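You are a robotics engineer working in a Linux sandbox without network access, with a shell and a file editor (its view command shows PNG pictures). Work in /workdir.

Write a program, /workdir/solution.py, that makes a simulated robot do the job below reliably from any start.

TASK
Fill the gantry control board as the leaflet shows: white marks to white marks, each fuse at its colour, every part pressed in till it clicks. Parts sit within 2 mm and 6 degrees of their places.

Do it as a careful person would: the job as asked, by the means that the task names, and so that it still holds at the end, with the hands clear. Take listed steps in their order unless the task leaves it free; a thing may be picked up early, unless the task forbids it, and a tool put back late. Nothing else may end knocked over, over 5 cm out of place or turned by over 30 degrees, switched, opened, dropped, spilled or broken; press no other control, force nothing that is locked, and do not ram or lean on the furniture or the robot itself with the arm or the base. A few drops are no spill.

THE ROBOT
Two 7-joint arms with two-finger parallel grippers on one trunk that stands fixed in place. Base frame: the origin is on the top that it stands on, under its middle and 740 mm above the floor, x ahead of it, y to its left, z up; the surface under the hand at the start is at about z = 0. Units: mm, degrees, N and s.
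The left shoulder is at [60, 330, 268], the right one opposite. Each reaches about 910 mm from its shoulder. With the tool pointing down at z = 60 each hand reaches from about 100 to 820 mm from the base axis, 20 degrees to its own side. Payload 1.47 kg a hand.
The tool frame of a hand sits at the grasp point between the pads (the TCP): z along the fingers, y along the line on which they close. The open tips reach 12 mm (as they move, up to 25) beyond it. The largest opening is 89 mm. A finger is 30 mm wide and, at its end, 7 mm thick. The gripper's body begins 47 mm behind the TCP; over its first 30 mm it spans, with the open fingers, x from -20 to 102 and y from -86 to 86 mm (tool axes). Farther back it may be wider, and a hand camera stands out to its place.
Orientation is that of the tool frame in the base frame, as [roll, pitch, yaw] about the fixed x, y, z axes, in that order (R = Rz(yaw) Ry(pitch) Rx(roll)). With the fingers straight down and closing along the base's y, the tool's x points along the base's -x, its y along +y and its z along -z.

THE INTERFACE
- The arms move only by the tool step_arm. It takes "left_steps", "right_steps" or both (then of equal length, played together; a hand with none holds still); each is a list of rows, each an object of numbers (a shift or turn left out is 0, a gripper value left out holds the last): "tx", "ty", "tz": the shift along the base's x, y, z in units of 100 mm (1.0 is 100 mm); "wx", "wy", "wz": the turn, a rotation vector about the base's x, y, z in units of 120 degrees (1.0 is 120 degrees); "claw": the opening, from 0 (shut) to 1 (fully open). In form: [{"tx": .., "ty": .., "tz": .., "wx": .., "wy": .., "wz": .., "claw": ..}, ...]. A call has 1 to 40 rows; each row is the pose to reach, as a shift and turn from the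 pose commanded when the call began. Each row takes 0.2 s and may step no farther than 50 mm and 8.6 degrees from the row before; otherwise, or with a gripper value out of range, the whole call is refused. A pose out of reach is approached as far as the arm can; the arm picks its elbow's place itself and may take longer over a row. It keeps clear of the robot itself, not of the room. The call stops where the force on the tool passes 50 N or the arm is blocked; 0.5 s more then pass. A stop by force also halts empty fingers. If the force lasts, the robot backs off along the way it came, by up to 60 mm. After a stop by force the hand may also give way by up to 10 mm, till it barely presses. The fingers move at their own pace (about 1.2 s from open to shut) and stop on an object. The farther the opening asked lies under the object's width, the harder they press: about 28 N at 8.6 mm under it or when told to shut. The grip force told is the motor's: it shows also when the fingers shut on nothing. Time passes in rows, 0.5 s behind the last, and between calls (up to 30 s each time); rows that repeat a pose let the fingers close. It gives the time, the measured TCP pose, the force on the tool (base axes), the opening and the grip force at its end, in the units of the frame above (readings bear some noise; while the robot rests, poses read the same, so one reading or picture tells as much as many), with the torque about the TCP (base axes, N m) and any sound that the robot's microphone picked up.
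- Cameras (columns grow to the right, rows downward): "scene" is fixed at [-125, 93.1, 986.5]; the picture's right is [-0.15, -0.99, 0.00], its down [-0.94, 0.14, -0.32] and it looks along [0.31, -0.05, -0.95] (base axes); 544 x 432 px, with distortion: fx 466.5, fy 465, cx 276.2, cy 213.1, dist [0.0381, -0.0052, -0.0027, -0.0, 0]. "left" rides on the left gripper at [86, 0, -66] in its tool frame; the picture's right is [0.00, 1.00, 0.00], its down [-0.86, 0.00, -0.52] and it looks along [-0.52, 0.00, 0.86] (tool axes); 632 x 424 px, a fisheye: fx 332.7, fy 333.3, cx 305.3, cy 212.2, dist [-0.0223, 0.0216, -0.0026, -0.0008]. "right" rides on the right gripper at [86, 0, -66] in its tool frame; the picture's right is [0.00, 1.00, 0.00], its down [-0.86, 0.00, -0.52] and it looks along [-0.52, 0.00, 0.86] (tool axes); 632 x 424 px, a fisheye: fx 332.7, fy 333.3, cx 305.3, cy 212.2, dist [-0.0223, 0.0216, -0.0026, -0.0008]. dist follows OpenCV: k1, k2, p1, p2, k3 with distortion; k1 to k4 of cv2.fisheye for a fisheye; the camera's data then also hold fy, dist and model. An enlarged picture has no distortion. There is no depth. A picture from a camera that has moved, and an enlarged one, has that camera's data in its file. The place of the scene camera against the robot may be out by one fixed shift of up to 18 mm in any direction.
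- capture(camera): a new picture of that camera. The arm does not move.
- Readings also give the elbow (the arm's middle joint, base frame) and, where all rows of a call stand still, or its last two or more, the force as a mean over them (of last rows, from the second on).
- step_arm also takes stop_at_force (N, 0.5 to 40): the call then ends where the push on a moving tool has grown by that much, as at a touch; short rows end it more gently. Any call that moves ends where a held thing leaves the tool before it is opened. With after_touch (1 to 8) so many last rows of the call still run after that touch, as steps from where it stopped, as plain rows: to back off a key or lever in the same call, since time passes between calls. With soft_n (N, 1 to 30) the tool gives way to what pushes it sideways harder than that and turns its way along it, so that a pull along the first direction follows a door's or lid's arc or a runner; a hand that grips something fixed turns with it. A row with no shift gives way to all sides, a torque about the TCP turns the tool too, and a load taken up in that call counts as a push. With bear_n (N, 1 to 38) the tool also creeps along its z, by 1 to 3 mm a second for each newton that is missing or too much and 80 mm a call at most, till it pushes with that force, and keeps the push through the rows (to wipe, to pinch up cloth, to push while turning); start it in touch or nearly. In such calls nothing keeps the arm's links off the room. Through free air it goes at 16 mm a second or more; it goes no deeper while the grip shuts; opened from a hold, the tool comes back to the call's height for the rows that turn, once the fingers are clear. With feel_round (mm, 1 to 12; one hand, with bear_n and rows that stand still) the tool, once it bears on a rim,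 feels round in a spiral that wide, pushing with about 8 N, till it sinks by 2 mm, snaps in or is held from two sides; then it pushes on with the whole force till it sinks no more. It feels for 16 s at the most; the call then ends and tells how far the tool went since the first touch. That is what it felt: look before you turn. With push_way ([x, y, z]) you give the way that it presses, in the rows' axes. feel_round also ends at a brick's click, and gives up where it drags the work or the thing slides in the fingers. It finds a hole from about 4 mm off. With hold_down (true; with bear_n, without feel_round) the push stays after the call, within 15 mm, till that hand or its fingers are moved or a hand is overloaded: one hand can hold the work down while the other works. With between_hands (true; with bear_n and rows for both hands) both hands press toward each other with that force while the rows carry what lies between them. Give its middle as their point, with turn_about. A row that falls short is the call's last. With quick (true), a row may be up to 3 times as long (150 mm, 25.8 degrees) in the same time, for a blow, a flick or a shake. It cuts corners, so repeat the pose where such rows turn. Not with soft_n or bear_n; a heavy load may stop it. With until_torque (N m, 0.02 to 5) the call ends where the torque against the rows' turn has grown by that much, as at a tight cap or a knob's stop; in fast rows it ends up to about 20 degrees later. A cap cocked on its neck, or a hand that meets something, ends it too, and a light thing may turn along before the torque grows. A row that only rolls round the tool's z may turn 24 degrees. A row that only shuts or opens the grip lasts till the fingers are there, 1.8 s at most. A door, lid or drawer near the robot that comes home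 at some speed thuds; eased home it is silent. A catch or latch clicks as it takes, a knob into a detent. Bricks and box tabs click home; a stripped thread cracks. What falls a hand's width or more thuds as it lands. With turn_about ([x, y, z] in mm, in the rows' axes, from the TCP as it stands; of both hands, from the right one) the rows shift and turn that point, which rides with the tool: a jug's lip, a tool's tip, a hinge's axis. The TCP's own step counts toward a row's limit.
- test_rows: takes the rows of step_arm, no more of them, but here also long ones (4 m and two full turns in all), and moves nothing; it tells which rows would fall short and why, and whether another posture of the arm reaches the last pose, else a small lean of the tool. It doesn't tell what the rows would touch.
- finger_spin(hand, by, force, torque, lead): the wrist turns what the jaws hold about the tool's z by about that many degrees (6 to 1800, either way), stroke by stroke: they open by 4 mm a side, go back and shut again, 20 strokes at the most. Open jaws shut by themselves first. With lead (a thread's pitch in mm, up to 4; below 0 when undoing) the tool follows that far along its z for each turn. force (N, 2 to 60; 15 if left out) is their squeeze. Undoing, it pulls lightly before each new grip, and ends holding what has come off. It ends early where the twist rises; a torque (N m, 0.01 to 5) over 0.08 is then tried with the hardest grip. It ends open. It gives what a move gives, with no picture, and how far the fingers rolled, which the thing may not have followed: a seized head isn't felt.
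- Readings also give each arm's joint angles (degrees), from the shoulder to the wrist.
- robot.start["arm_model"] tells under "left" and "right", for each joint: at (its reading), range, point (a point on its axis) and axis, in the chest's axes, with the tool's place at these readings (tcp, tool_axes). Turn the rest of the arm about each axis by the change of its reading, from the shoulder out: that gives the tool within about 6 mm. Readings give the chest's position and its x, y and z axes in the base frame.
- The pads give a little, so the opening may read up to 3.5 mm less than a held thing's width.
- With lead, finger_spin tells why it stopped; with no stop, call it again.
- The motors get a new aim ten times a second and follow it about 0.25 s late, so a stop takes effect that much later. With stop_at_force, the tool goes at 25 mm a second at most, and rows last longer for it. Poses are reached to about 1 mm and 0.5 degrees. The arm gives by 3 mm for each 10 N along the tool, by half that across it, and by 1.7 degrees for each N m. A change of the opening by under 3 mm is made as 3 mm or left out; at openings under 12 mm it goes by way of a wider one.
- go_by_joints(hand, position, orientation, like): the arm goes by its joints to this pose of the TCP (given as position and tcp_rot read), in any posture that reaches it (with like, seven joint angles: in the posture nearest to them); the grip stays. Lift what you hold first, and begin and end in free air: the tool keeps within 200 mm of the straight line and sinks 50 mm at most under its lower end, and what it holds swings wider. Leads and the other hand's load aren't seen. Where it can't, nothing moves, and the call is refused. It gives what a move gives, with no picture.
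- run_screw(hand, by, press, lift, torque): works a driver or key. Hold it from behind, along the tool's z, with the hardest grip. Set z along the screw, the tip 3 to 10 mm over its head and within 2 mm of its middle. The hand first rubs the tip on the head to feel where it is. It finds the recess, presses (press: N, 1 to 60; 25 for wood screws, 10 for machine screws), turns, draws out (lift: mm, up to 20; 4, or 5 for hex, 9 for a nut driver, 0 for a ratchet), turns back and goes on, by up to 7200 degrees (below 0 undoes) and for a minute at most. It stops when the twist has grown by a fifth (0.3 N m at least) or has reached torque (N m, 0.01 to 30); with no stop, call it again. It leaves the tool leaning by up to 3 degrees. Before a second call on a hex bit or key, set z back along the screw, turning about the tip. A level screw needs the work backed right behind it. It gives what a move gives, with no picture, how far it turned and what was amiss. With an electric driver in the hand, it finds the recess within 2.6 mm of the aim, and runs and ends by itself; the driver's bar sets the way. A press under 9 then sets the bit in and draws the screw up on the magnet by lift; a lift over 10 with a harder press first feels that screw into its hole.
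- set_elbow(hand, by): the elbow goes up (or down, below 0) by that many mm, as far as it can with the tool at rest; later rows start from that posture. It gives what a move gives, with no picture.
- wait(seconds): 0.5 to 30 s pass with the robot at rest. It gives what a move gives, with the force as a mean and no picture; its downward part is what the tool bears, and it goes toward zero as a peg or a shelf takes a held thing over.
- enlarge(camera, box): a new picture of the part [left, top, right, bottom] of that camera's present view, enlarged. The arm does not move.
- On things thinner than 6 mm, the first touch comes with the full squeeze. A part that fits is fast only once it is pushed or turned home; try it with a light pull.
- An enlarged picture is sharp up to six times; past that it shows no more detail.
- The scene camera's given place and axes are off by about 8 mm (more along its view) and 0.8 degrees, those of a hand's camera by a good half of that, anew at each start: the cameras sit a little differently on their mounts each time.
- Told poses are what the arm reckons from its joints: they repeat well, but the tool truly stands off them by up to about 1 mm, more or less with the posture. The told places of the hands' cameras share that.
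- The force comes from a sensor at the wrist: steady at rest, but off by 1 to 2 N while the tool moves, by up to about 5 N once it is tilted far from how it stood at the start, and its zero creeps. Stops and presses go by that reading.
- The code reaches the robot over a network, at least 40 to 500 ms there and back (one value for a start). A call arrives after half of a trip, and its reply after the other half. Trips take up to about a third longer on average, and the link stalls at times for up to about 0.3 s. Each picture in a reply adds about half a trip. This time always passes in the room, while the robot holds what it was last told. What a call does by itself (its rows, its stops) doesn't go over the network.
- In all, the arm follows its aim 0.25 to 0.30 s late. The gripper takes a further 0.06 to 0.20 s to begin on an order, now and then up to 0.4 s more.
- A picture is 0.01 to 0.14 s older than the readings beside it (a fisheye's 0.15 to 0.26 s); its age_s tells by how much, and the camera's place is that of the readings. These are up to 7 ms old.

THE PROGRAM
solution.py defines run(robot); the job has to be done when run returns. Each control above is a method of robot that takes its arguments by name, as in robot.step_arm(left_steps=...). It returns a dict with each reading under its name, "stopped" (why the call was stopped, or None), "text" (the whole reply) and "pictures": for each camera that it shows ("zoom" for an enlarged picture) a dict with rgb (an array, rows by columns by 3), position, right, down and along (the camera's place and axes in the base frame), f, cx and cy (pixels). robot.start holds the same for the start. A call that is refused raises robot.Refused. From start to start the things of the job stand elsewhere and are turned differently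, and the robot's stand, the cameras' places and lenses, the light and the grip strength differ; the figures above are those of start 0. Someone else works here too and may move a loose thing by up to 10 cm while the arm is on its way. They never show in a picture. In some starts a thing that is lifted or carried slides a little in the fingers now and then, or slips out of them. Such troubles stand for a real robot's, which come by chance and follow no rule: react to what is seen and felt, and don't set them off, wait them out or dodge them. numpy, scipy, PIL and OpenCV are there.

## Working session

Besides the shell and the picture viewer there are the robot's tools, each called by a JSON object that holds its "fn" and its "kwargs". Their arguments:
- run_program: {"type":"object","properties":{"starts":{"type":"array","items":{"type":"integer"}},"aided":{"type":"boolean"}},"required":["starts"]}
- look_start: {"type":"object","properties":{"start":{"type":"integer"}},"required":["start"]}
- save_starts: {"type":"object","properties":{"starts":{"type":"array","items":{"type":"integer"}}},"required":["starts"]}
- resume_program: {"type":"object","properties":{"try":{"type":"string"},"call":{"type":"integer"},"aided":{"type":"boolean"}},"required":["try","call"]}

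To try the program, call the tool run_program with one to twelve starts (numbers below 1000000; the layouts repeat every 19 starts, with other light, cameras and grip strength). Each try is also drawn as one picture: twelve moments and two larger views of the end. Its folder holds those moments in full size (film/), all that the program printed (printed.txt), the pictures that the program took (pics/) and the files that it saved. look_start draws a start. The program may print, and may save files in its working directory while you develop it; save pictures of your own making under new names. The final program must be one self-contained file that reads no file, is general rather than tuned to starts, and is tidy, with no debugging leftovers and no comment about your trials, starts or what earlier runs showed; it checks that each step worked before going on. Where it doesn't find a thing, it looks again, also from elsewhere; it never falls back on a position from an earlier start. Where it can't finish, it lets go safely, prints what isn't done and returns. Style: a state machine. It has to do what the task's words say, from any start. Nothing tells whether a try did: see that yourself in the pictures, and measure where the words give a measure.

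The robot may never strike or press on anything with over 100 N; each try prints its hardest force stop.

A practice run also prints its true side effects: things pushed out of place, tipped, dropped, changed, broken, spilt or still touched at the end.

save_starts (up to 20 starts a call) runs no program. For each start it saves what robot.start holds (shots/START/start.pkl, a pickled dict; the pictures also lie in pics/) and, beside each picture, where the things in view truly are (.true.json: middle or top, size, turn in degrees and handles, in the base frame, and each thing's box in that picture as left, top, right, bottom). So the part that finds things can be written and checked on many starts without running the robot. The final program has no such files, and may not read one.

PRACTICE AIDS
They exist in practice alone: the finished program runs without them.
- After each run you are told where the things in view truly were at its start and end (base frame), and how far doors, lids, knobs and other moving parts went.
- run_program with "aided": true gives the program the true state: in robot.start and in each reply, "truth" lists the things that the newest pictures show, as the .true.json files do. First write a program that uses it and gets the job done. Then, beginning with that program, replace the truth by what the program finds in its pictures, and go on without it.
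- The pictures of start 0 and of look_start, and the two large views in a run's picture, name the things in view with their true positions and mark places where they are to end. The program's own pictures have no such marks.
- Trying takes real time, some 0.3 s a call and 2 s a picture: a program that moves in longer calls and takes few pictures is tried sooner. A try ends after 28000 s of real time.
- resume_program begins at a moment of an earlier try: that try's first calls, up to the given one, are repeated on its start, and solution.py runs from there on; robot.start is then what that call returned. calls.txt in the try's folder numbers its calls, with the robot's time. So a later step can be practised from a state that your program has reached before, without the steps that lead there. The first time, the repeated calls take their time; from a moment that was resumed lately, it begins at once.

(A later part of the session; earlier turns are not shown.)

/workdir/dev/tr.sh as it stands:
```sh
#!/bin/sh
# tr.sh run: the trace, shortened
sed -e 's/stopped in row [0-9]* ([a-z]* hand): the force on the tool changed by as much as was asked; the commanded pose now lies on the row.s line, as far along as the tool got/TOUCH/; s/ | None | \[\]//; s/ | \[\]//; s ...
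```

{"fn": "run_program", "kwargs": {"starts": [22,25]}}

```text
start 22: the program ran to its end; ended at 1705 s after 1126 calls; force stops 0; side effects: none; picture: runs/028_start22/film.png
truly, at the start (base frame, mm): purple stepper driver middle [442.0, 289.0, 12.0], turned -100.0 degrees; green terminal block middle [391.0, 22.0, 12.0], turned -139.0 degrees; purple stepper driver middle [124.0, 221.0, 12.0], turned 46.0 degrees; green terminal block middle [372.0, -113.0, 7.0], turned -177.0 degrees; purple stepper driver middle [183.0, 56.0, 12.0], turned -152.0 degrees; green terminal block middle [382.0, -160.0, 12.0], turned 168.0 degrees; red fuse middle [244.0, 48.0, 15.0], turned 84.0 degrees; blue fuse middle [434.0, -15.0, 3.0], turned -148.0 degrees; yellow fuse middle [237.0, -132.0, 10.0], turned 159.0 degrees; black relay middle [370.0, 276.0, 18.0], turned -155.0 degrees; black relay middle [184.0, 131.0, 18.0], turned 30.0 degrees; blue processor module middle [28.0, 139.0, 10.0], turned 153.0 degrees; brown capacitor middle [406.0, -267.0, 9.0], turned -91.0 degrees; control board leaflet middle [579.0, 35.0, 133.0], turned -90.0 degrees; pink parts holder middle [215.0, -232.0, 8.0], turned -64.0 degrees; white puzzle piece middle [380.0, -368.0, 16.0], turned 96.0 degrees
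truly, at the end (base frame, mm): purple stepper driver middle [301.0, 29.0, 26.0], turned -90.0 degrees; green terminal block middle [351.0, 125.0, 27.0], turned -90.0 degrees; purple stepper driver middle [301.0, 125.0, 26.0], turned -90.0 degrees; green terminal block middle [351.0, 77.0, 26.0], turned -90.0 degrees; purple stepper driver middle [301.0, 77.0, 26.0], turned -90.0 degrees; green terminal block middle [351.0, 29.0, 26.0], turned -90.0 degrees; red fuse middle [245.0, 26.0, 24.0], turned -90.0 degrees; blue fuse middle [245.0, -4.0, 24.0], turned -90.0 degrees; yellow fuse middle [245.0, -34.0, 24.0], turned -90.0 degrees; black relay middle [247.0, 76.0, 32.0], turned -90.0 degrees; black relay middle [247.0, 128.0, 32.0], turned -90.0 degrees; blue processor module middle [317.0, -58.0, 24.0], turned -90.0 degrees; brown capacitor middle [327.0, -14.0, 34.0], turned -90.0 degrees; pink puzzle piece middle [340.0, -475.0, 16.0], turned 176.0 degrees; dark output flange middle [302.0, 550.0, 26.0], turned -80.0 degrees; white puzzle piece middle [380.0, -368.0, 16.0], turned 96.0 degrees
PROCESSOR: the right hand has no free way to [ 38. 159.  63.].
PROCESSOR: the right hand has no free way to [ 41. 164.  62.].
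PROCESSOR: the right hand has no free way to [ 37. 154.  64.].
PROCESSOR: the right hand has no free way to [ 36. 153.  57.].
MOTOR Z: the fingers have no room round the terminal block.
MOTOR Z: the fingers have no room round the terminal block.
MOTOR Z: the fingers have no room round the terminal block.
MOTOR Z: the fingers have no room round the terminal block.
MOTOR Z: the fingers have no room round the terminal block.
MOTOR Z: the fingers have no room round the terminal block.
MOTOR Z: the fingers have no room round the terminal block.
MOTOR Z: the fingers have no room round the terminal block.
MOTOR Z: the fingers have no room round the terminal block.
MOTOR Z: the fingers have no room round the terminal block.
MOTOR Z: the fingers have no room round the terminal block.
MOTOR Z: the fingers have no room round the terminal block.
MOTOR Z: the fingers have no room round the terminal block.
MOTOR Z: the fingers have no room round the terminal block.
MOTOR Z: the fingers have no room round the terminal block.
MOTOR Z: the fingers have no room round the terminal block.
MOTOR Z: the fingers have no room round the terminal block.
MOTOR Z: the fingers have no room round the terminal block.
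MOTOR Z: the fingers have no room round the terminal block.
MOTOR Z: the fingers have no room round the terminal block.
MOTOR Z: the fingers have no room round the terminal block.
MOTOR Z: the fingers have no room round the terminal block.
MOTOR Z: the fingers have no room round the terminal block.
MOTOR Z: the fingers have no room round the terminal block.
MOTOR Z: the fingers have no room round the terminal block.
MOTOR Z: the fingers have no room round the terminal block.
MOTOR Z: the fingers have no room round the terminal block.
MOTOR Z: the fingers have no room round the terminal block.
MOTOR Z: the fingers have no room round the terminal block.
MOTOR Z: the fingers have no room round the terminal block.
10 A: the right hand was stopped in row 6 (right hand): the held thing left the tool; the commanded pose is now the measured one.
All parts are seated.
time 1705.2 real 2037 seated 13

start 25: the program ran to its end; ended at 950 s after 634 calls; force stops 0; side effects: none; picture: runs/028_start25/film.png
truly, at the start (base frame, mm): purple stepper driver middle [275.0, 260.0, 12.0], turned 58.0 degrees; green terminal block middle [176.0, -150.0, 12.0], turned 30.0 degrees; purple stepper driver middle [377.0, 206.0, 12.0], turned -88.0 degrees; green terminal block middle [132.0, -108.0, 12.0], turned 116.0 degrees; purple stepper driver middle [302.0, 203.0, 12.0], turned 92.0 degrees; green terminal block middle [324.0, -305.0, 12.0], turned 42.0 degrees; red fuse middle [387.0, -124.0, 12.0], turned -158.0 degrees; blue fuse middle [413.0, -202.0, 3.0], turned 91.0 degrees; yellow fuse middle [412.0, -168.0, 3.0], turned -62.0 degrees; black relay middle [154.0, 27.0, 18.0], turned -21.0 degrees; black relay middle [198.0, -81.0, 18.0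], turned 177.0 degrees; blue processor module middle [541.0, 209.0, 10.0], turned 106.0 degrees; brown capacitor middle [419.0, -38.0, 9.0], turned -120.0 degrees; control board leaflet middle [550.0, -50.0, 133.0], turned -93.0 degrees; pink parts holder middle [333.0, -192.0, 8.0], turned -91.0 degrees; white puzzle piece middle [380.0, -368.0, 16.0], turned 96.0 degrees
truly, at the end (base frame, mm): purple stepper driver middle [301.0, 125.0, 26.0], turned -90.0 degrees; green terminal block middle [351.0, 77.0, 27.0], turned -90.0 degrees; purple stepper driver middle [301.0, 77.0, 26.0], turned -90.0 degrees; green terminal block middle [351.0, 125.0, 26.0], turned -90.0 degrees; purple stepper driver middle [301.0, 29.0, 26.0], turned -90.0 degrees; green terminal block middle [351.0, 29.0, 26.0], turned -90.0 degrees; red fuse middle [245.0, 26.0, 24.0], turned -90.0 degrees; blue fuse middle [245.0, -4.0, 24.0], turned -90.0 degrees; yellow fuse middle [245.0, -34.0, 24.0], turned -90.0 degrees; black relay middle [247.0, 76.0, 32.0], turned -90.0 degrees; black relay middle [247.0, 128.0, 32.0], turned -90.0 degrees; blue processor module middle [317.0, -58.0, 25.0], turned -90.0 degrees; brown capacitor middle [327.0, -14.0, 34.0], turned -90.0 degrees; pink puzzle piece middle [340.0, -475.0, 16.0], turned 176.0 degrees; dark output flange middle [302.0, 550.0, 26.0], turned -80.0 degrees; white puzzle piece middle [380.0, -368.0, 16.0], turned 96.0 degrees
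2200 uF: the left arm has no posture for that pose.
All parts are seated.
time 950.0 real 1150 seated 13
```

```bash
cd /workdir; dev/tr.sh 028_start22 | grep -v "{} pos" | cut -c1-230 | awk '/MOTOR Z/{f=1} f' | head -150
```

```text
[S73 c354 t=570 real=679] locate MOTOR Z
 inspect [402.55 -238.84 6.47] (([402.95, -238.89, 6.81]), ([1. , -0.01, 0.01]), 0.51)
[S74 c361 t=579 real=691] approach MOTOR Z
 plan [402.95 -238.89 6.6] None
 TROUBLE the fingers have no room round the terminal block
[S75 c361 t=579 real=691] recover MOTOR Z
[S76 c361 t=579 real=691] locate MOTOR Z
 inspect [402.95 -238.89 6.6] (([402.86, -238.86, 6.56]), ([1. , -0. , 0.01]), 0.52)
[S77 c367 t=587 real=701] approach MOTOR Z
 plan [402.86 -238.86 6.57] None
 TROUBLE the fingers have no room round the terminal block
[S78 c367 t=587 real=701] recover MOTOR Z
[S79 c367 t=587 real=701] locate MOTOR Z
 inspect [402.86 -238.86 6.57] (([402.91, -239.02, 6.59]), ([1. , -0.01, 0.01]), 0.5)
[S80 c373 t=595 real=711] approach MOTOR Z
 plan [402.91 -239.02 6.6] None
 TROUBLE the fingers have no room round the terminal block
[S81 c373 t=595 real=712] recover MOTOR Z
[S82 c373 t=595 real=712] locate MOTOR Z
 inspect [402.91 -239.02 6.6] (([402.83, -239. , 6.94]), ([1. , -0. , 0.01]), 0.52)
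[S83 c379 t=602 real=720] approach MOTOR Z
 plan [402.83 -239. 6.57] None
 TROUBLE the fingers have no room round the terminal block
[S84 c379 t=602 real=721] recover MOTOR Z
[S85 c379 t=602 real=721] locate MOTOR Z
 inspect [402.83 -239. 6.57] (([402.82, -238.91, 6.78]), ([1. , -0.01, 0.01]), 0.5)
[S86 c385 t=610 real=730] approach MOTOR Z
 plan [402.82 -238.91 6.59] None
 TROUBLE the fingers have no room round the terminal block
[S87 c385 t=610 real=731] recover MOTOR Z
[S88 c385 t=610 real=731] locate MOTOR Z
 inspect [402.82 -238.91 6.59] (([402.81, -238.74, 6.89]), ([1. , -0. , 0.01]), 0.53)
[S89 c391 t=618 real=740] approach MOTOR Z
 plan [402.81 -238.74 6.56] None
 TROUBLE the fingers have no room round the terminal block
[S90 c391 t=618 real=741] recover MOTOR Z
[S91 c391 t=618 real=741] locate MOTOR Z
 inspect [402.81 -238.74 6.56] (([402.73, -238.9 , 6.49]), ([1. , -0.01, 0.01]), 0.51)
[S92 c397 t=626 real=750] approach MOTOR Z
 plan [402.73 -238.9 6.59] None
 TROUBLE the fingers have no room round the terminal block
[S93 c397 t=626 real=750] recover MOTOR Z
[S94 c397 t=626 real=750] locate MOTOR Z
 inspect [402.73 -238.9 6.59] (([402.85, -239.12, 6.11]), ([1. , -0. , 0.01]), 0.52)
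[S95 c403 t=634 real=760] approach MOTOR Z
 plan [402.85 -239.12 6.58] None
 TROUBLE the fingers have no room round the terminal block
[S96 c403 t=634 real=761] recover MOTOR Z
[S97 c403 t=634 real=761] locate MOTOR Z
 inspect [402.85 -239.12 6.58] (([402.78, -239.15, 6.15]), ([1. , -0. , 0.01]), 0.5)
[S98 c409 t=641 real=769] approach MOTOR Z
 plan [402.78 -239.15 6.57] None
 TROUBLE the fingers have no room round the terminal block
[S99 c409 t=641 real=770] recover MOTOR Z
[S100 c409 t=641 real=770] locate MOTOR Z
 inspect [402.78 -239.15 6.57] (([402.56, -238.67, 7.44]), ([1. , -0. , 0.01]), 0.51)
[S101 c415 t=649 real=778] approach MOTOR Z
 plan [402.56 -238.67 6.58] None
 TROUBLE the fingers have no room round the terminal block
[S102 c415 t=649 real=778] recover MOTOR Z
[S103 c415 t=649 real=778] locate MOTOR Z
 inspect [402.56 -238.67 6.58] (([402.75, -239.11, 6.42]), ([1. , -0.01, 0.01]), 0.51)
[S104 c421 t=656 real=787] approach MOTOR Z
 plan [402.75 -239.11 6.59] None
 TROUBLE the fingers have no room round the terminal block
[S105 c421 t=656 real=787] recover MOTOR Z
[S106 c421 t=656 real=787] locate MOTOR Z
 inspect [402.75 -239.11 6.59] (([402.78, -238.84, 6.39]), ([1. , -0. , 0.01]), 0.52)
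[S107 c427 t=664 real=796] approach MOTOR Z
 plan [402.78 -238.84 6.57] None
 TROUBLE the fingers have no room round the terminal block
[S108 c427 t=664 real=796] recover MOTOR Z
[S109 c427 t=664 real=796] locate MOTOR Z
 inspect [402.78 -238.84 6.57] (([402.76, -238.87, 7.12]), ([1. , -0.01, 0.01]), 0.5)
[S110 c433 t=671 real=806] approach MOTOR Z
 plan [402.76 -238.87 6.59] None
 TROUBLE the fingers have no room round the terminal block
[S111 c433 t=671 real=806] recover MOTOR Z
[S112 c433 t=671 real=806] locate MOTOR Z
 inspect [402.76 -238.87 6.59] (([402.86, -238.78, 7.02]), ([1. , -0. , 0.01]), 0.52)
[S113 c439 t=679 real=815] approach MOTOR Z
 plan [402.86 -238.78 6.58] None
 TROUBLE the fingers have no room round the terminal block
[S114 c439 t=679 real=815] recover MOTOR Z
[S115 c439 t=679 real=815] locate MOTOR Z
 inspect [402.86 -238.78 6.58] (([402.98, -238.76, 7.01]), ([1. , -0.01, 0.01]), 0.5)
[S116 c445 t=686 real=825] approach MOTOR Z
 plan [402.98 -238.76 6.6] None
 TROUBLE the fingers have no room round the terminal block
[S117 c445 t=686 real=825] recover MOTOR Z
[S118 c445 t=686 real=825] locate MOTOR Z
 inspect [402.98 -238.76 6.6] (([402.86, -238.73, 7.1]), ([1., -0., 0.]), 0.52)
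[S119 c451 t=694 real=834] approach MOTOR Z
 plan [402.86 -238.73 6.56] None
 TROUBLE the fingers have no room round the terminal block
[S120 c451 t=694 real=834] recover MOTOR Z
[S121 c451 t=694 real=834] locate MOTOR Z
 inspect [402.86 -238.73 6.56] (([402.98, -238.92, 6.59]), ([1. , -0.01, 0.01]), 0.5)
[S122 c457 t=701 real=843] approach MOTOR Z
 plan [402.98 -238.92 6.59] None
 TROUBLE the fingers have no room round the terminal block
[S123 c457 t=701 real=844] recover MOTOR Z
[S124 c457 t=701 real=844] locate MOTOR Z
 inspect [402.98 -238.92 6.59] (([402.79, -238.95, 6.74]), ([1. , -0.01, 0.01]), 0.52)
[S125 c463 t=709 real=853] approach MOTOR Z
 plan [402.79 -238.95 6.59] None
 TROUBLE the fingers have no room round the terminal block
[S126 c463 t=709 real=853] recover MOTOR Z
[S127 c463 t=709 real=853] locate MOTOR Z
 inspect [402.79 -238.95 6.59] (([402.92, -238.94, 6.57]), ([1. , -0. , 0.01]), 0.5)
[S128 c469 t=717 real=863] approach MOTOR Z
 plan [402.92 -238.94 6.58] None
 TROUBLE the fingers have no room round the terminal block
[S129 c469 t=717 real=863] recover MOTOR Z
[S130 c469 t=717 real=863] locate MOTOR Z
 inspect [402.92 -238.94 6.58] (([402.79, -238.94, 6.8]), ([1. , -0. , 0.01]), 0.52)
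[S131 c475 t=724 real=872] approach MOTOR Z
 plan [402.79 -238.94 6.57] None
 TROUBLE the fingers have no room round the terminal block
[S132 c475 t=724 real=872] recover MOTOR Z
[S133 c475 t=724 real=872] locate MOTOR Z
 inspect [402.79 -238.94 6.57] (([402.75, -238.86, 6.98]), ([1. , -0.01, 0.01]), 0.5)
[S134 c481 t=732 real=880] approach MOTOR Z
 plan [402.75 -238.86 6.59] None
 TROUBLE the fingers have no room round the terminal block
[S135 c481 t=732 real=881] recover MOTOR Z
[S136 c481 t=732 real=881] locate MOTOR Z
 inspect [402.75 -238.86 6.59] (([402.83, -238.89, 6.74]), ([1. , -0. , 0.01]), 0.53)
[S137 c487 t=739 real=890] approach MOTOR Z
 plan [402.83 -238.89 6.58] None
 TROUBLE the fingers have no room round the terminal block
[S138 c487 t=739 real=890] recover MOTOR Z
[S139 c487 t=739 real=890] locate MOTOR Z
 inspect [402.83 -238.89 6.58] (([402.8 , -238.89, 6.51]), ([1. , -0.01, 0.01]), 0.5)
[S140 c493 t=746 real=899] approach MOTOR Z
 plan [402.8 -238.89 6.59] None
 TROUBLE the fingers have no room round the terminal block
[S141 c493 t=746 real=899] recover MOTOR Z
[S142 c493 t=746 real=899] locate MOTOR Z
 inspect [402.8 -238.89 6.59] (([402.85, -238.82, 7.08]), ([1. , -0. , 0.01]), 0.52)
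[S143 c499 t=754 real=908] approach MOTOR Z
 plan [402.85 -238.82 6.56] None
 TROUBLE the fingers have no room round the terminal block
[S144 c499 t=754 real=908] recover MOTOR Z
[S145 c499 t=754 real=908] locate MOTOR Z
 inspect [402.85 -238.82 6.56] (([402.84, -239.05, 6.68]), ([1. , -0.01, 0.01]), 0.5)
[S146 c505 t=761 real=916] approach MOTOR Z
 plan [402.84 -239.05 6.59] None
 TROUBLE the fingers have no room round the terminal block
[S147 c505 t=761 real=916] recover MOTOR Z
```

View /workdir/runs/028_start22/film.png

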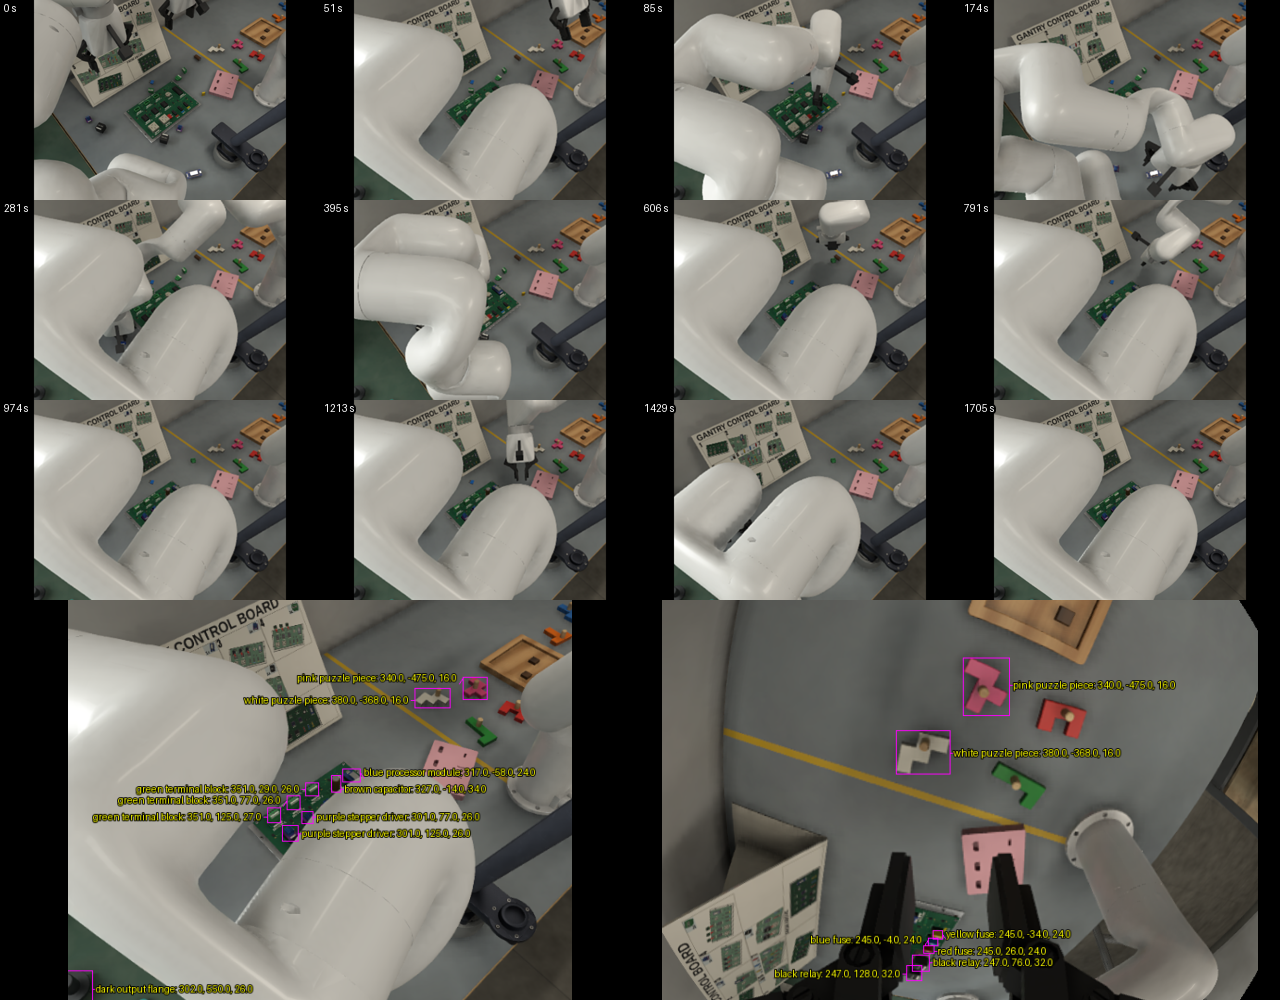

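```bash
cd /workdir && dev/tr.sh 028_start22 | grep -v "{} pos" | cut -c1-250 | grep -v "MOTOR Z$" | grep -v "inspect \[40[23]\.[0-9]* -23\|plan \[40[23].*None\|no room" | head -130
```

```text
[S0 c0 t=0 real=0] begin None
[S1 c2 t=2 real=2] survey None
[S2 c73 t=97 real=134] choose None
[S3 c73 t=97 real=134] locate PROCESSOR
[S4 c73 t=97 real=134] approach PROCESSOR
 plan [28.06 137.87 9.53] ('right', 4.5, 'hold1 w12 +13 z[0.21 0. -0.98] x[0.98 0. 0.21] tip[-13.03 0. 7.38] A62')
 TROUBLE the right hand has no free way to [38. 159. 63.]
[S5 c76 t=133 real=162] recover PROCESSOR
[S6 c76 t=133 real=162] locate PROCESSOR
 inspect [28.06 137.87 9.53] (([28.19, 138.39, 9.74]), ([-0. , 0.01, 1.]), 0.67)
[S7 c84 t=148 real=177] approach PROCESSOR
 plan [28.19 138.39 9.57] ('right', 6.8, 'hold1 w12 +13 z[0.21 0. -0.98] x[0.98 0. 0.21] tip[-18.41 0. 6.22] A43')
 TROUBLE the right hand has no free way to [41. 164. 62.]
[S8 c87 t=158 real=188] recover PROCESSOR
[S9 c87 t=158 real=188] locate PROCESSOR
 inspect [28.19 138.39 9.57] (([28.09, 138.4 , 9.52]), ([0. , -0.01, 1.]), 0.62)
[S10 c95 t=172 real=203] approach PROCESSOR
 plan [28.09 138.4 9.51] ('right', 3.5, 'hold1 w12 +13 z[0.21 0. -0.98] x[0.98 0. 0.21] tip[-7.16 0. 8.62] A70')
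 TROUBLE the right hand has no free way to [37. 154. 64.]
[S11 c99 t=182 real=214] recover PROCESSOR
[S12 c99 t=182 real=214] locate PROCESSOR
 inspect [28.09 138.4 9.51] (([28.08, 138.46, 9.68]), ([0., -0., 1.]), 0.62)
[S13 c107 t=196 real=229] approach PROCESSOR
 plan [28.08 138.46 9.51] ('right', 12.5, 'hold1 w22.1 +13 z[0.21 0. -0.98] x[0.98 0. 0.21] tip[-5.94 0. 1.08] A78')
 TROUBLE the right hand has no free way to [36. 153. 57.]
[S14 c111 t=208 real=244] recover PROCESSOR
[S15 c111 t=208 real=244] locate PROCESSOR
 inspect [28.08 138.46 9.51] (([28.23, 138.51, 9.47]), ([0., -0., 1.]), 0.62)
[S16 c119 t=222 real=258] approach PROCESSOR
 plan [28.23 138.51 9.47] ('left', 12.8, 'hold0 w26 +13 z[0. -0.4 -0.91] x[0. 0.91 -0.4] tip[-1. -0.27 9.88] A37')
 followed#30 processor worth 0.60 sup 0.84 moved [-0.31 -0.27 0.06] turned [0.07 -0.11 -0.05]
[S17 c125 t=234 real=272] pick PROCESSOR
 #128 left {'saf': 4.0} pos [37.4, 135.4, 38.8] F [-0.1, -0.5, 0.1] w 39.1 g 0.0
[S18 c131 t=242 real=280] route PROCESSOR
 held#31 processor worth 0.32 sup 0.72 moved [0.17 0.19 0.13] turned [0.05 0.04 -0.03]
[S19 c133 t=243 real=283] lay_down PROCESSOR
 #136 left {'saf': 4.0} pos [293.7, 249.9, 38.8] F [0.0, 0.1, 0.3] w 26.1 g 27.9 | TOUCH
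[S20 c139 t=253 real=295] locate PROCESSOR
 inspect [289.86 240.76 9.36] (([289.34, 240.61, 9.2]), ([-0.01, 0.01, 1.]), 0.66)
[S21 c146 t=262 real=304] approach PROCESSOR
 plan [289.34 240.61 9.63] ('right', 0.7, 'hold1 w12 +13 z[0.01 0. -1.] x[-1. 0. -0.01] tip[-0.99 0. 6.18] A172')
 followed#34 processor worth 0.70 sup 0.83 moved [-0.01 0.21 -0.06] turned [-0.01 -0.35 0.11]
[S22 c153 t=275 real=315] pick PROCESSOR
 #156 right {'saf': 4.0} pos [288.8, 240.9, 37.2] F [-0.2, -0.2, 0.2] w 25.2 g 0.1
[S23 c159 t=283 real=323] route PROCESSOR
 held#35 processor worth 0.55 sup 0.78 moved [0.14 0.01 0.19] turned [0.01 0.06 -0.02]
[S24 c161 t=284 real=325] insert PROCESSOR
 held#36 processor worth 0.53 sup 0.73 moved [-0.2 0.2 -0.23] turned [0.04 -0.14 -0.04]
 goal [316.18 -57.84 51.41] from here [-0.2 -1.04 -16.09 -0.05 -0.02 0.15] hold1 w12 +13 z[0. 0. -1.] x[-1. 0. -0.] tip[-0.4 -0.2 6.29] A172
 held#37 processor worth 0.53 sup 0.73 moved [0.04 0.23 0.03] turned [0.04 0. -0.11]
 goal [316.16 -58.1 51.3] from here [-0.18 0.51 -9.8 -0.05 -0.03 0.07] hold1 w12 +13 z[0. 0. -1.] x[-1. 0. -0.] tip[-0.36 -0.23 6.32] A172
 #170 right {'bear_n': 28, 'push_way': [-0.0, -0.0, -1.0], 'feel_round': 3} pos [316.1, -57.4, 51.0] F [0.1, -0.5, 0.2] w 12.5 g 28.2 | stopped in row 3 (right hand): it sank and bears again, or is held from two sides; the commanded pose is now the m
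[S25 c170 t=302 real=349] release PROCESSOR
[S26 c173 t=305 real=352] verify PROCESSOR
 height#38 0.9731318400813356
[S27 c175 t=306 real=354] choose PROCESSOR
[S28 c175 t=306 real=354] locate DRIVER X
[S29 c175 t=306 real=354] approach DRIVER X
 plan [124.18 219.89 11.49] ('right', 2.2, 'hold1 w12.25 +13 z[0.21 0. -0.98] x[-0.98 0. -0.21] tip[1.88 0. 8.65] A114')
 followed#39 driver worth 0.71 sup 0.89 moved [-0.36 0.38 0.28] turned [-0.26 0.12 0.06]
[S30 c181 t=320 real=368] pick DRIVER X
 #184 right {'saf': 4.0} pos [125.9, 217.5, 39.5] F [-0.2, 0.0, 0.3] w 25.5 g 0.1
 test: right hand would fall short: row 5 (row 5: the arm would meet the other arm; short by 11.0 mm and 0.0 degrees; no clear posture reaches the last pose from here; it does with the tool turned by [11.0, -10.0, -3.0] degrees about the base axes)
[S31 c188 t=327 real=376] route DRIVER X
 held#40 driver worth 0.53 sup 0.84 moved [0.09 0.41 -0.07] turned [0.26 -0.93 0.06]
[S32 c190 t=328 real=378] insert DRIVER X
 held#41 driver worth 0.49 sup 0.80 moved [0.06 0.17 -0.12] turned [0.2 -0.02 0.15]
 goal [297.91 124.86 52.84] from here [-4.09 -0.92 -15.36 -0.11 -0.17 0.22] hold1 w12.25 +13 z[0.2 0. -0.98] x[-0.98 -0. -0.2] tip[2.04 -0.17 8.52] A117
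 held#42 driver worth 0.40 sup 0.75 moved [0.08 0.18 -0.07] turned [0.13 -0.06 0.01]
 goal [298.02 125.05 52.82] from here [-2.05 -0.04 -9.36 -0.19 -0.2 0.08] hold1 w12.25 +13 z[0.19 0. -0.98] x[-0.98 -0. -0.19] tip[2.13 -0.18 8.46] A117
 #199 right {'bear_n': 28, 'push_way': [-0.0, -0.0, -1.0], 'feel_round': 3} pos [297.6, 125.1, 53.7] F [-0.2, -0.9, 0.7] w 12.5 g 28.2 | stopped in row 3 (right hand): it sank and bears again, or is held from two sides; the commanded pose is now the 
[S33 c199 t=346 real=404] release DRIVER X
[S34 c202 t=349 real=407] verify DRIVER X
 height#43 0.6018609645873934
[S35 c204 t=350 real=409] choose DRIVER X
[S36 c204 t=350 real=409] locate DRIVER Y
[S37 c204 t=350 real=409] approach DRIVER Y
 plan [182.86 55.18 11.42] ('left', 0.4, 'hold0 w13.8 +13 z[0. 0. -1.] x[0. 1. 0.] tip[1.5 0. 6.81] A117')
 followed#44 driver worth 0.68 sup 0.82 moved [0.31 0.11 0.13] turned [-0.21 -0.01 -0.12]
[S38 c211 t=365 real=423] pick DRIVER Y
 #214 left {'saf': 4.0} pos [184.0, 54.5, 37.8] F [0.0, 0.2, -0.2] w 26.7 g 0.1
[S39 c217 t=372 real=432] route DRIVER Y
 held#45 driver worth 0.50 sup 0.80 moved [-0.07 -0. -0.17] turned [0.09 0.13 -0.08]
[S40 c219 t=374 real=434] insert DRIVER Y
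 held#46 driver worth 0.62 sup 0.83 moved [-0.07 -0. -0.09] turned [-0. 0.21 -0.]
 goal [302.86 77.56 51.64] from here [-0.95 -0.74 -16.05 0.16 0.31 0.32] hold0 w13.8 +13 z[-0. -0. -1.] x[0. 1. -0.] tip[1.5 0.37 6.57] A130
 held#47 driver worth 0.60 sup 0.81 moved [0.07 -0.01 -0.04] turned [0.02 -0.12 -0.03]
 goal [302.91 77.32 51.63] from here [-0.07 0. -10.47 -0.23 -0.17 -0.21] hold0 w13.8 +13 z[0. -0. -1.] x[0. 1. -0.] tip[1.51 0.3 6.52] A130
 #228 left {'bear_n': 28, 'push_way': [-0.0, -0.0, -1.0], 'feel_round': 3} pos [301.9, 77.6, 52.2] F [-0.1, 0.8, 0.3] w 13.9 g 28.1 | stopped in row 3 (left hand): it sank and bears again, or is held from two sides; the commanded pose is now the meas
[S41 c228 t=392 real=460] release DRIVER Y
[S42 c231 t=395 real=463] verify DRIVER Y
 height#48 0.5815231507187217
[S43 c233 t=396 real=466] choose DRIVER Y
[S44 c233 t=396 real=466] locate DRIVER Z
[S45 c233 t=396 real=466] approach DRIVER Z
 plan [443.04 289.26 11.47] ('left', 0.4, 'hold0 w13.8 +13 z[0. 0. -1.] x[0. 1. 0.] tip[1.5 0.01 6.82] A117')
 followed#49 driver worth 0.74 sup 0.83 moved [-1.13 -0.22 0.12] turned [-0.12 -0.16 0.13]
[S46 c238 t=402 real=472] pick DRIVER Z
 #241 left {'saf': 4.0} pos [443.1, 288.9, 37.5] F [-0.3, 0.4, -0.2] w 27.3 g 0.0
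[S47 c244 t=409 real=480] route DRIVER Z
 held#50 driver worth 0.58 sup 0.84 moved [0.03 0.25 -0.06] turned [-0. 0.52 -0.]
[S48 c246 t=410 real=482] insert DRIVER Z
 held#51 driver worth 0.59 sup 0.82 moved [-0.05 0.21 -0.13] turned [-0.03 0.09 0.03]
 goal [302.69 29.2 51.38] from here [-0.62 -0.89 -15.92 -0.01 0.04 -0.03] hold0 w13.8 +13 z[-0. -0.01 -1.] x[-0. 1. -0.01] tip[1.3 -0.22 6.2] A130
 held#52 driver worth 0.59 sup 0.82 moved [0.07 0.14 -0.01] turned [-0.02 0.01 0.02]
 goal [302.62 28.8 51.42] from here [0.12 -0.12 -10.18 0.01 0.07 -0.06] hold0 w13.8 +13 z[-0. -0.01 -1.] x[-0. 1. -0.01] tip[1.36 -0.29 6.19] A130
 #255 left {'bear_n': 28, 'push_way': [-0.0, -0.0, -1.0], 'feel_round': 3} pos [304.1, 29.0, 51.9] F [-0.1, 0.3, 0.8] w 13.9 g 28.2 | stopped in row 3 (left hand): it sank and bears again, or is held from two sides; the commanded pose is now the meas
[S49 c255 t=430 real=509] release DRIVER Z
[S50 c258 t=433 real=512] verify DRIVER Z
 height#53 1.564174796981904
[S51 c260 t=434 real=514] choose DRIVER Z
[S52 c260 t=434 real=514] locate MOTOR X
[S53 c260 t=434 real=514] approach MOTOR X
 plan [381.05 -160.42 12.02] ('right', 0.5, 'hold0 w13 +13 z[0. -0.01 -1.] x[0. 1. -0.01] tip[0. -0.02 5.06] A235')
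 followed#54 terminal block worth 0.00 sup 0.00 moved [5.86 -9.58 0.] turned [0.78 0.56 101.9]
[S54 c266 t=444 real=525] search MOTOR X
[S55 c269 t=448 real=529] locate MOTOR X
 inspect [391.1 21.35 11.94] (([391.03, 22.01, 12.02]), ([0., 0., 1.]), 0.67)
[S56 c276 t=460 real=542] approach MOTOR X
 plan [391.03 22.01 11.97] ('left', 0.2, 'hold0 w13 +13 z[0. -0. -1.] x[0. 1. -0.] tip[0. -0.01 5.02] A235')
 followed#58 terminal block worth 0.65 sup 0.84 moved [0.19 0.03 0.12] turned [-0.02 0.02 -0.46]
[S57 c281 t=467 real=548] pick MOTOR X
 #284 left {'saf': 4.0} pos [391.1, 21.3, 37.7] F [-0.1, 0.2, 0.2] w 26.1 g 0.0
[S58 c287 t=475 real=555] route MOTOR X
 held#59 terminal block worth 0.22 sup 0.82 moved [-0.11 0.09 -0.12] turned [0.01 -0.52 -0.01]
[S59 c289 t=476 real=558] insert MOTOR X
 held#60 terminal block worth 0.22 sup 0.77 moved [-0.1 -0.01 -0.13] turned [0.09 0. 0.01]
 goal [351.17 124.25 51.52] from here [-0.95 -0.14 -17.99 0.06 0.26 0.09] hold0 w13 +13 z[0. 0.01 -1.] x[-0. 1. 0.01] tip[0.01 -0.31 4.61] A257
 held#61 terminal block worth 0.24 sup 0.81 moved [0.06 0.01 0.04] turned [-0.08 0.09 0.06]
 goal [351.37 124.04 51.75] from here [0.05 -0.71 -12.45 -0.22 0.17 0.12] hold0 w13 +13 z[-0. 0.01 -1.] x[-0. 1. 0.01] tip[-0.01 -0.37 4.65] A249
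```

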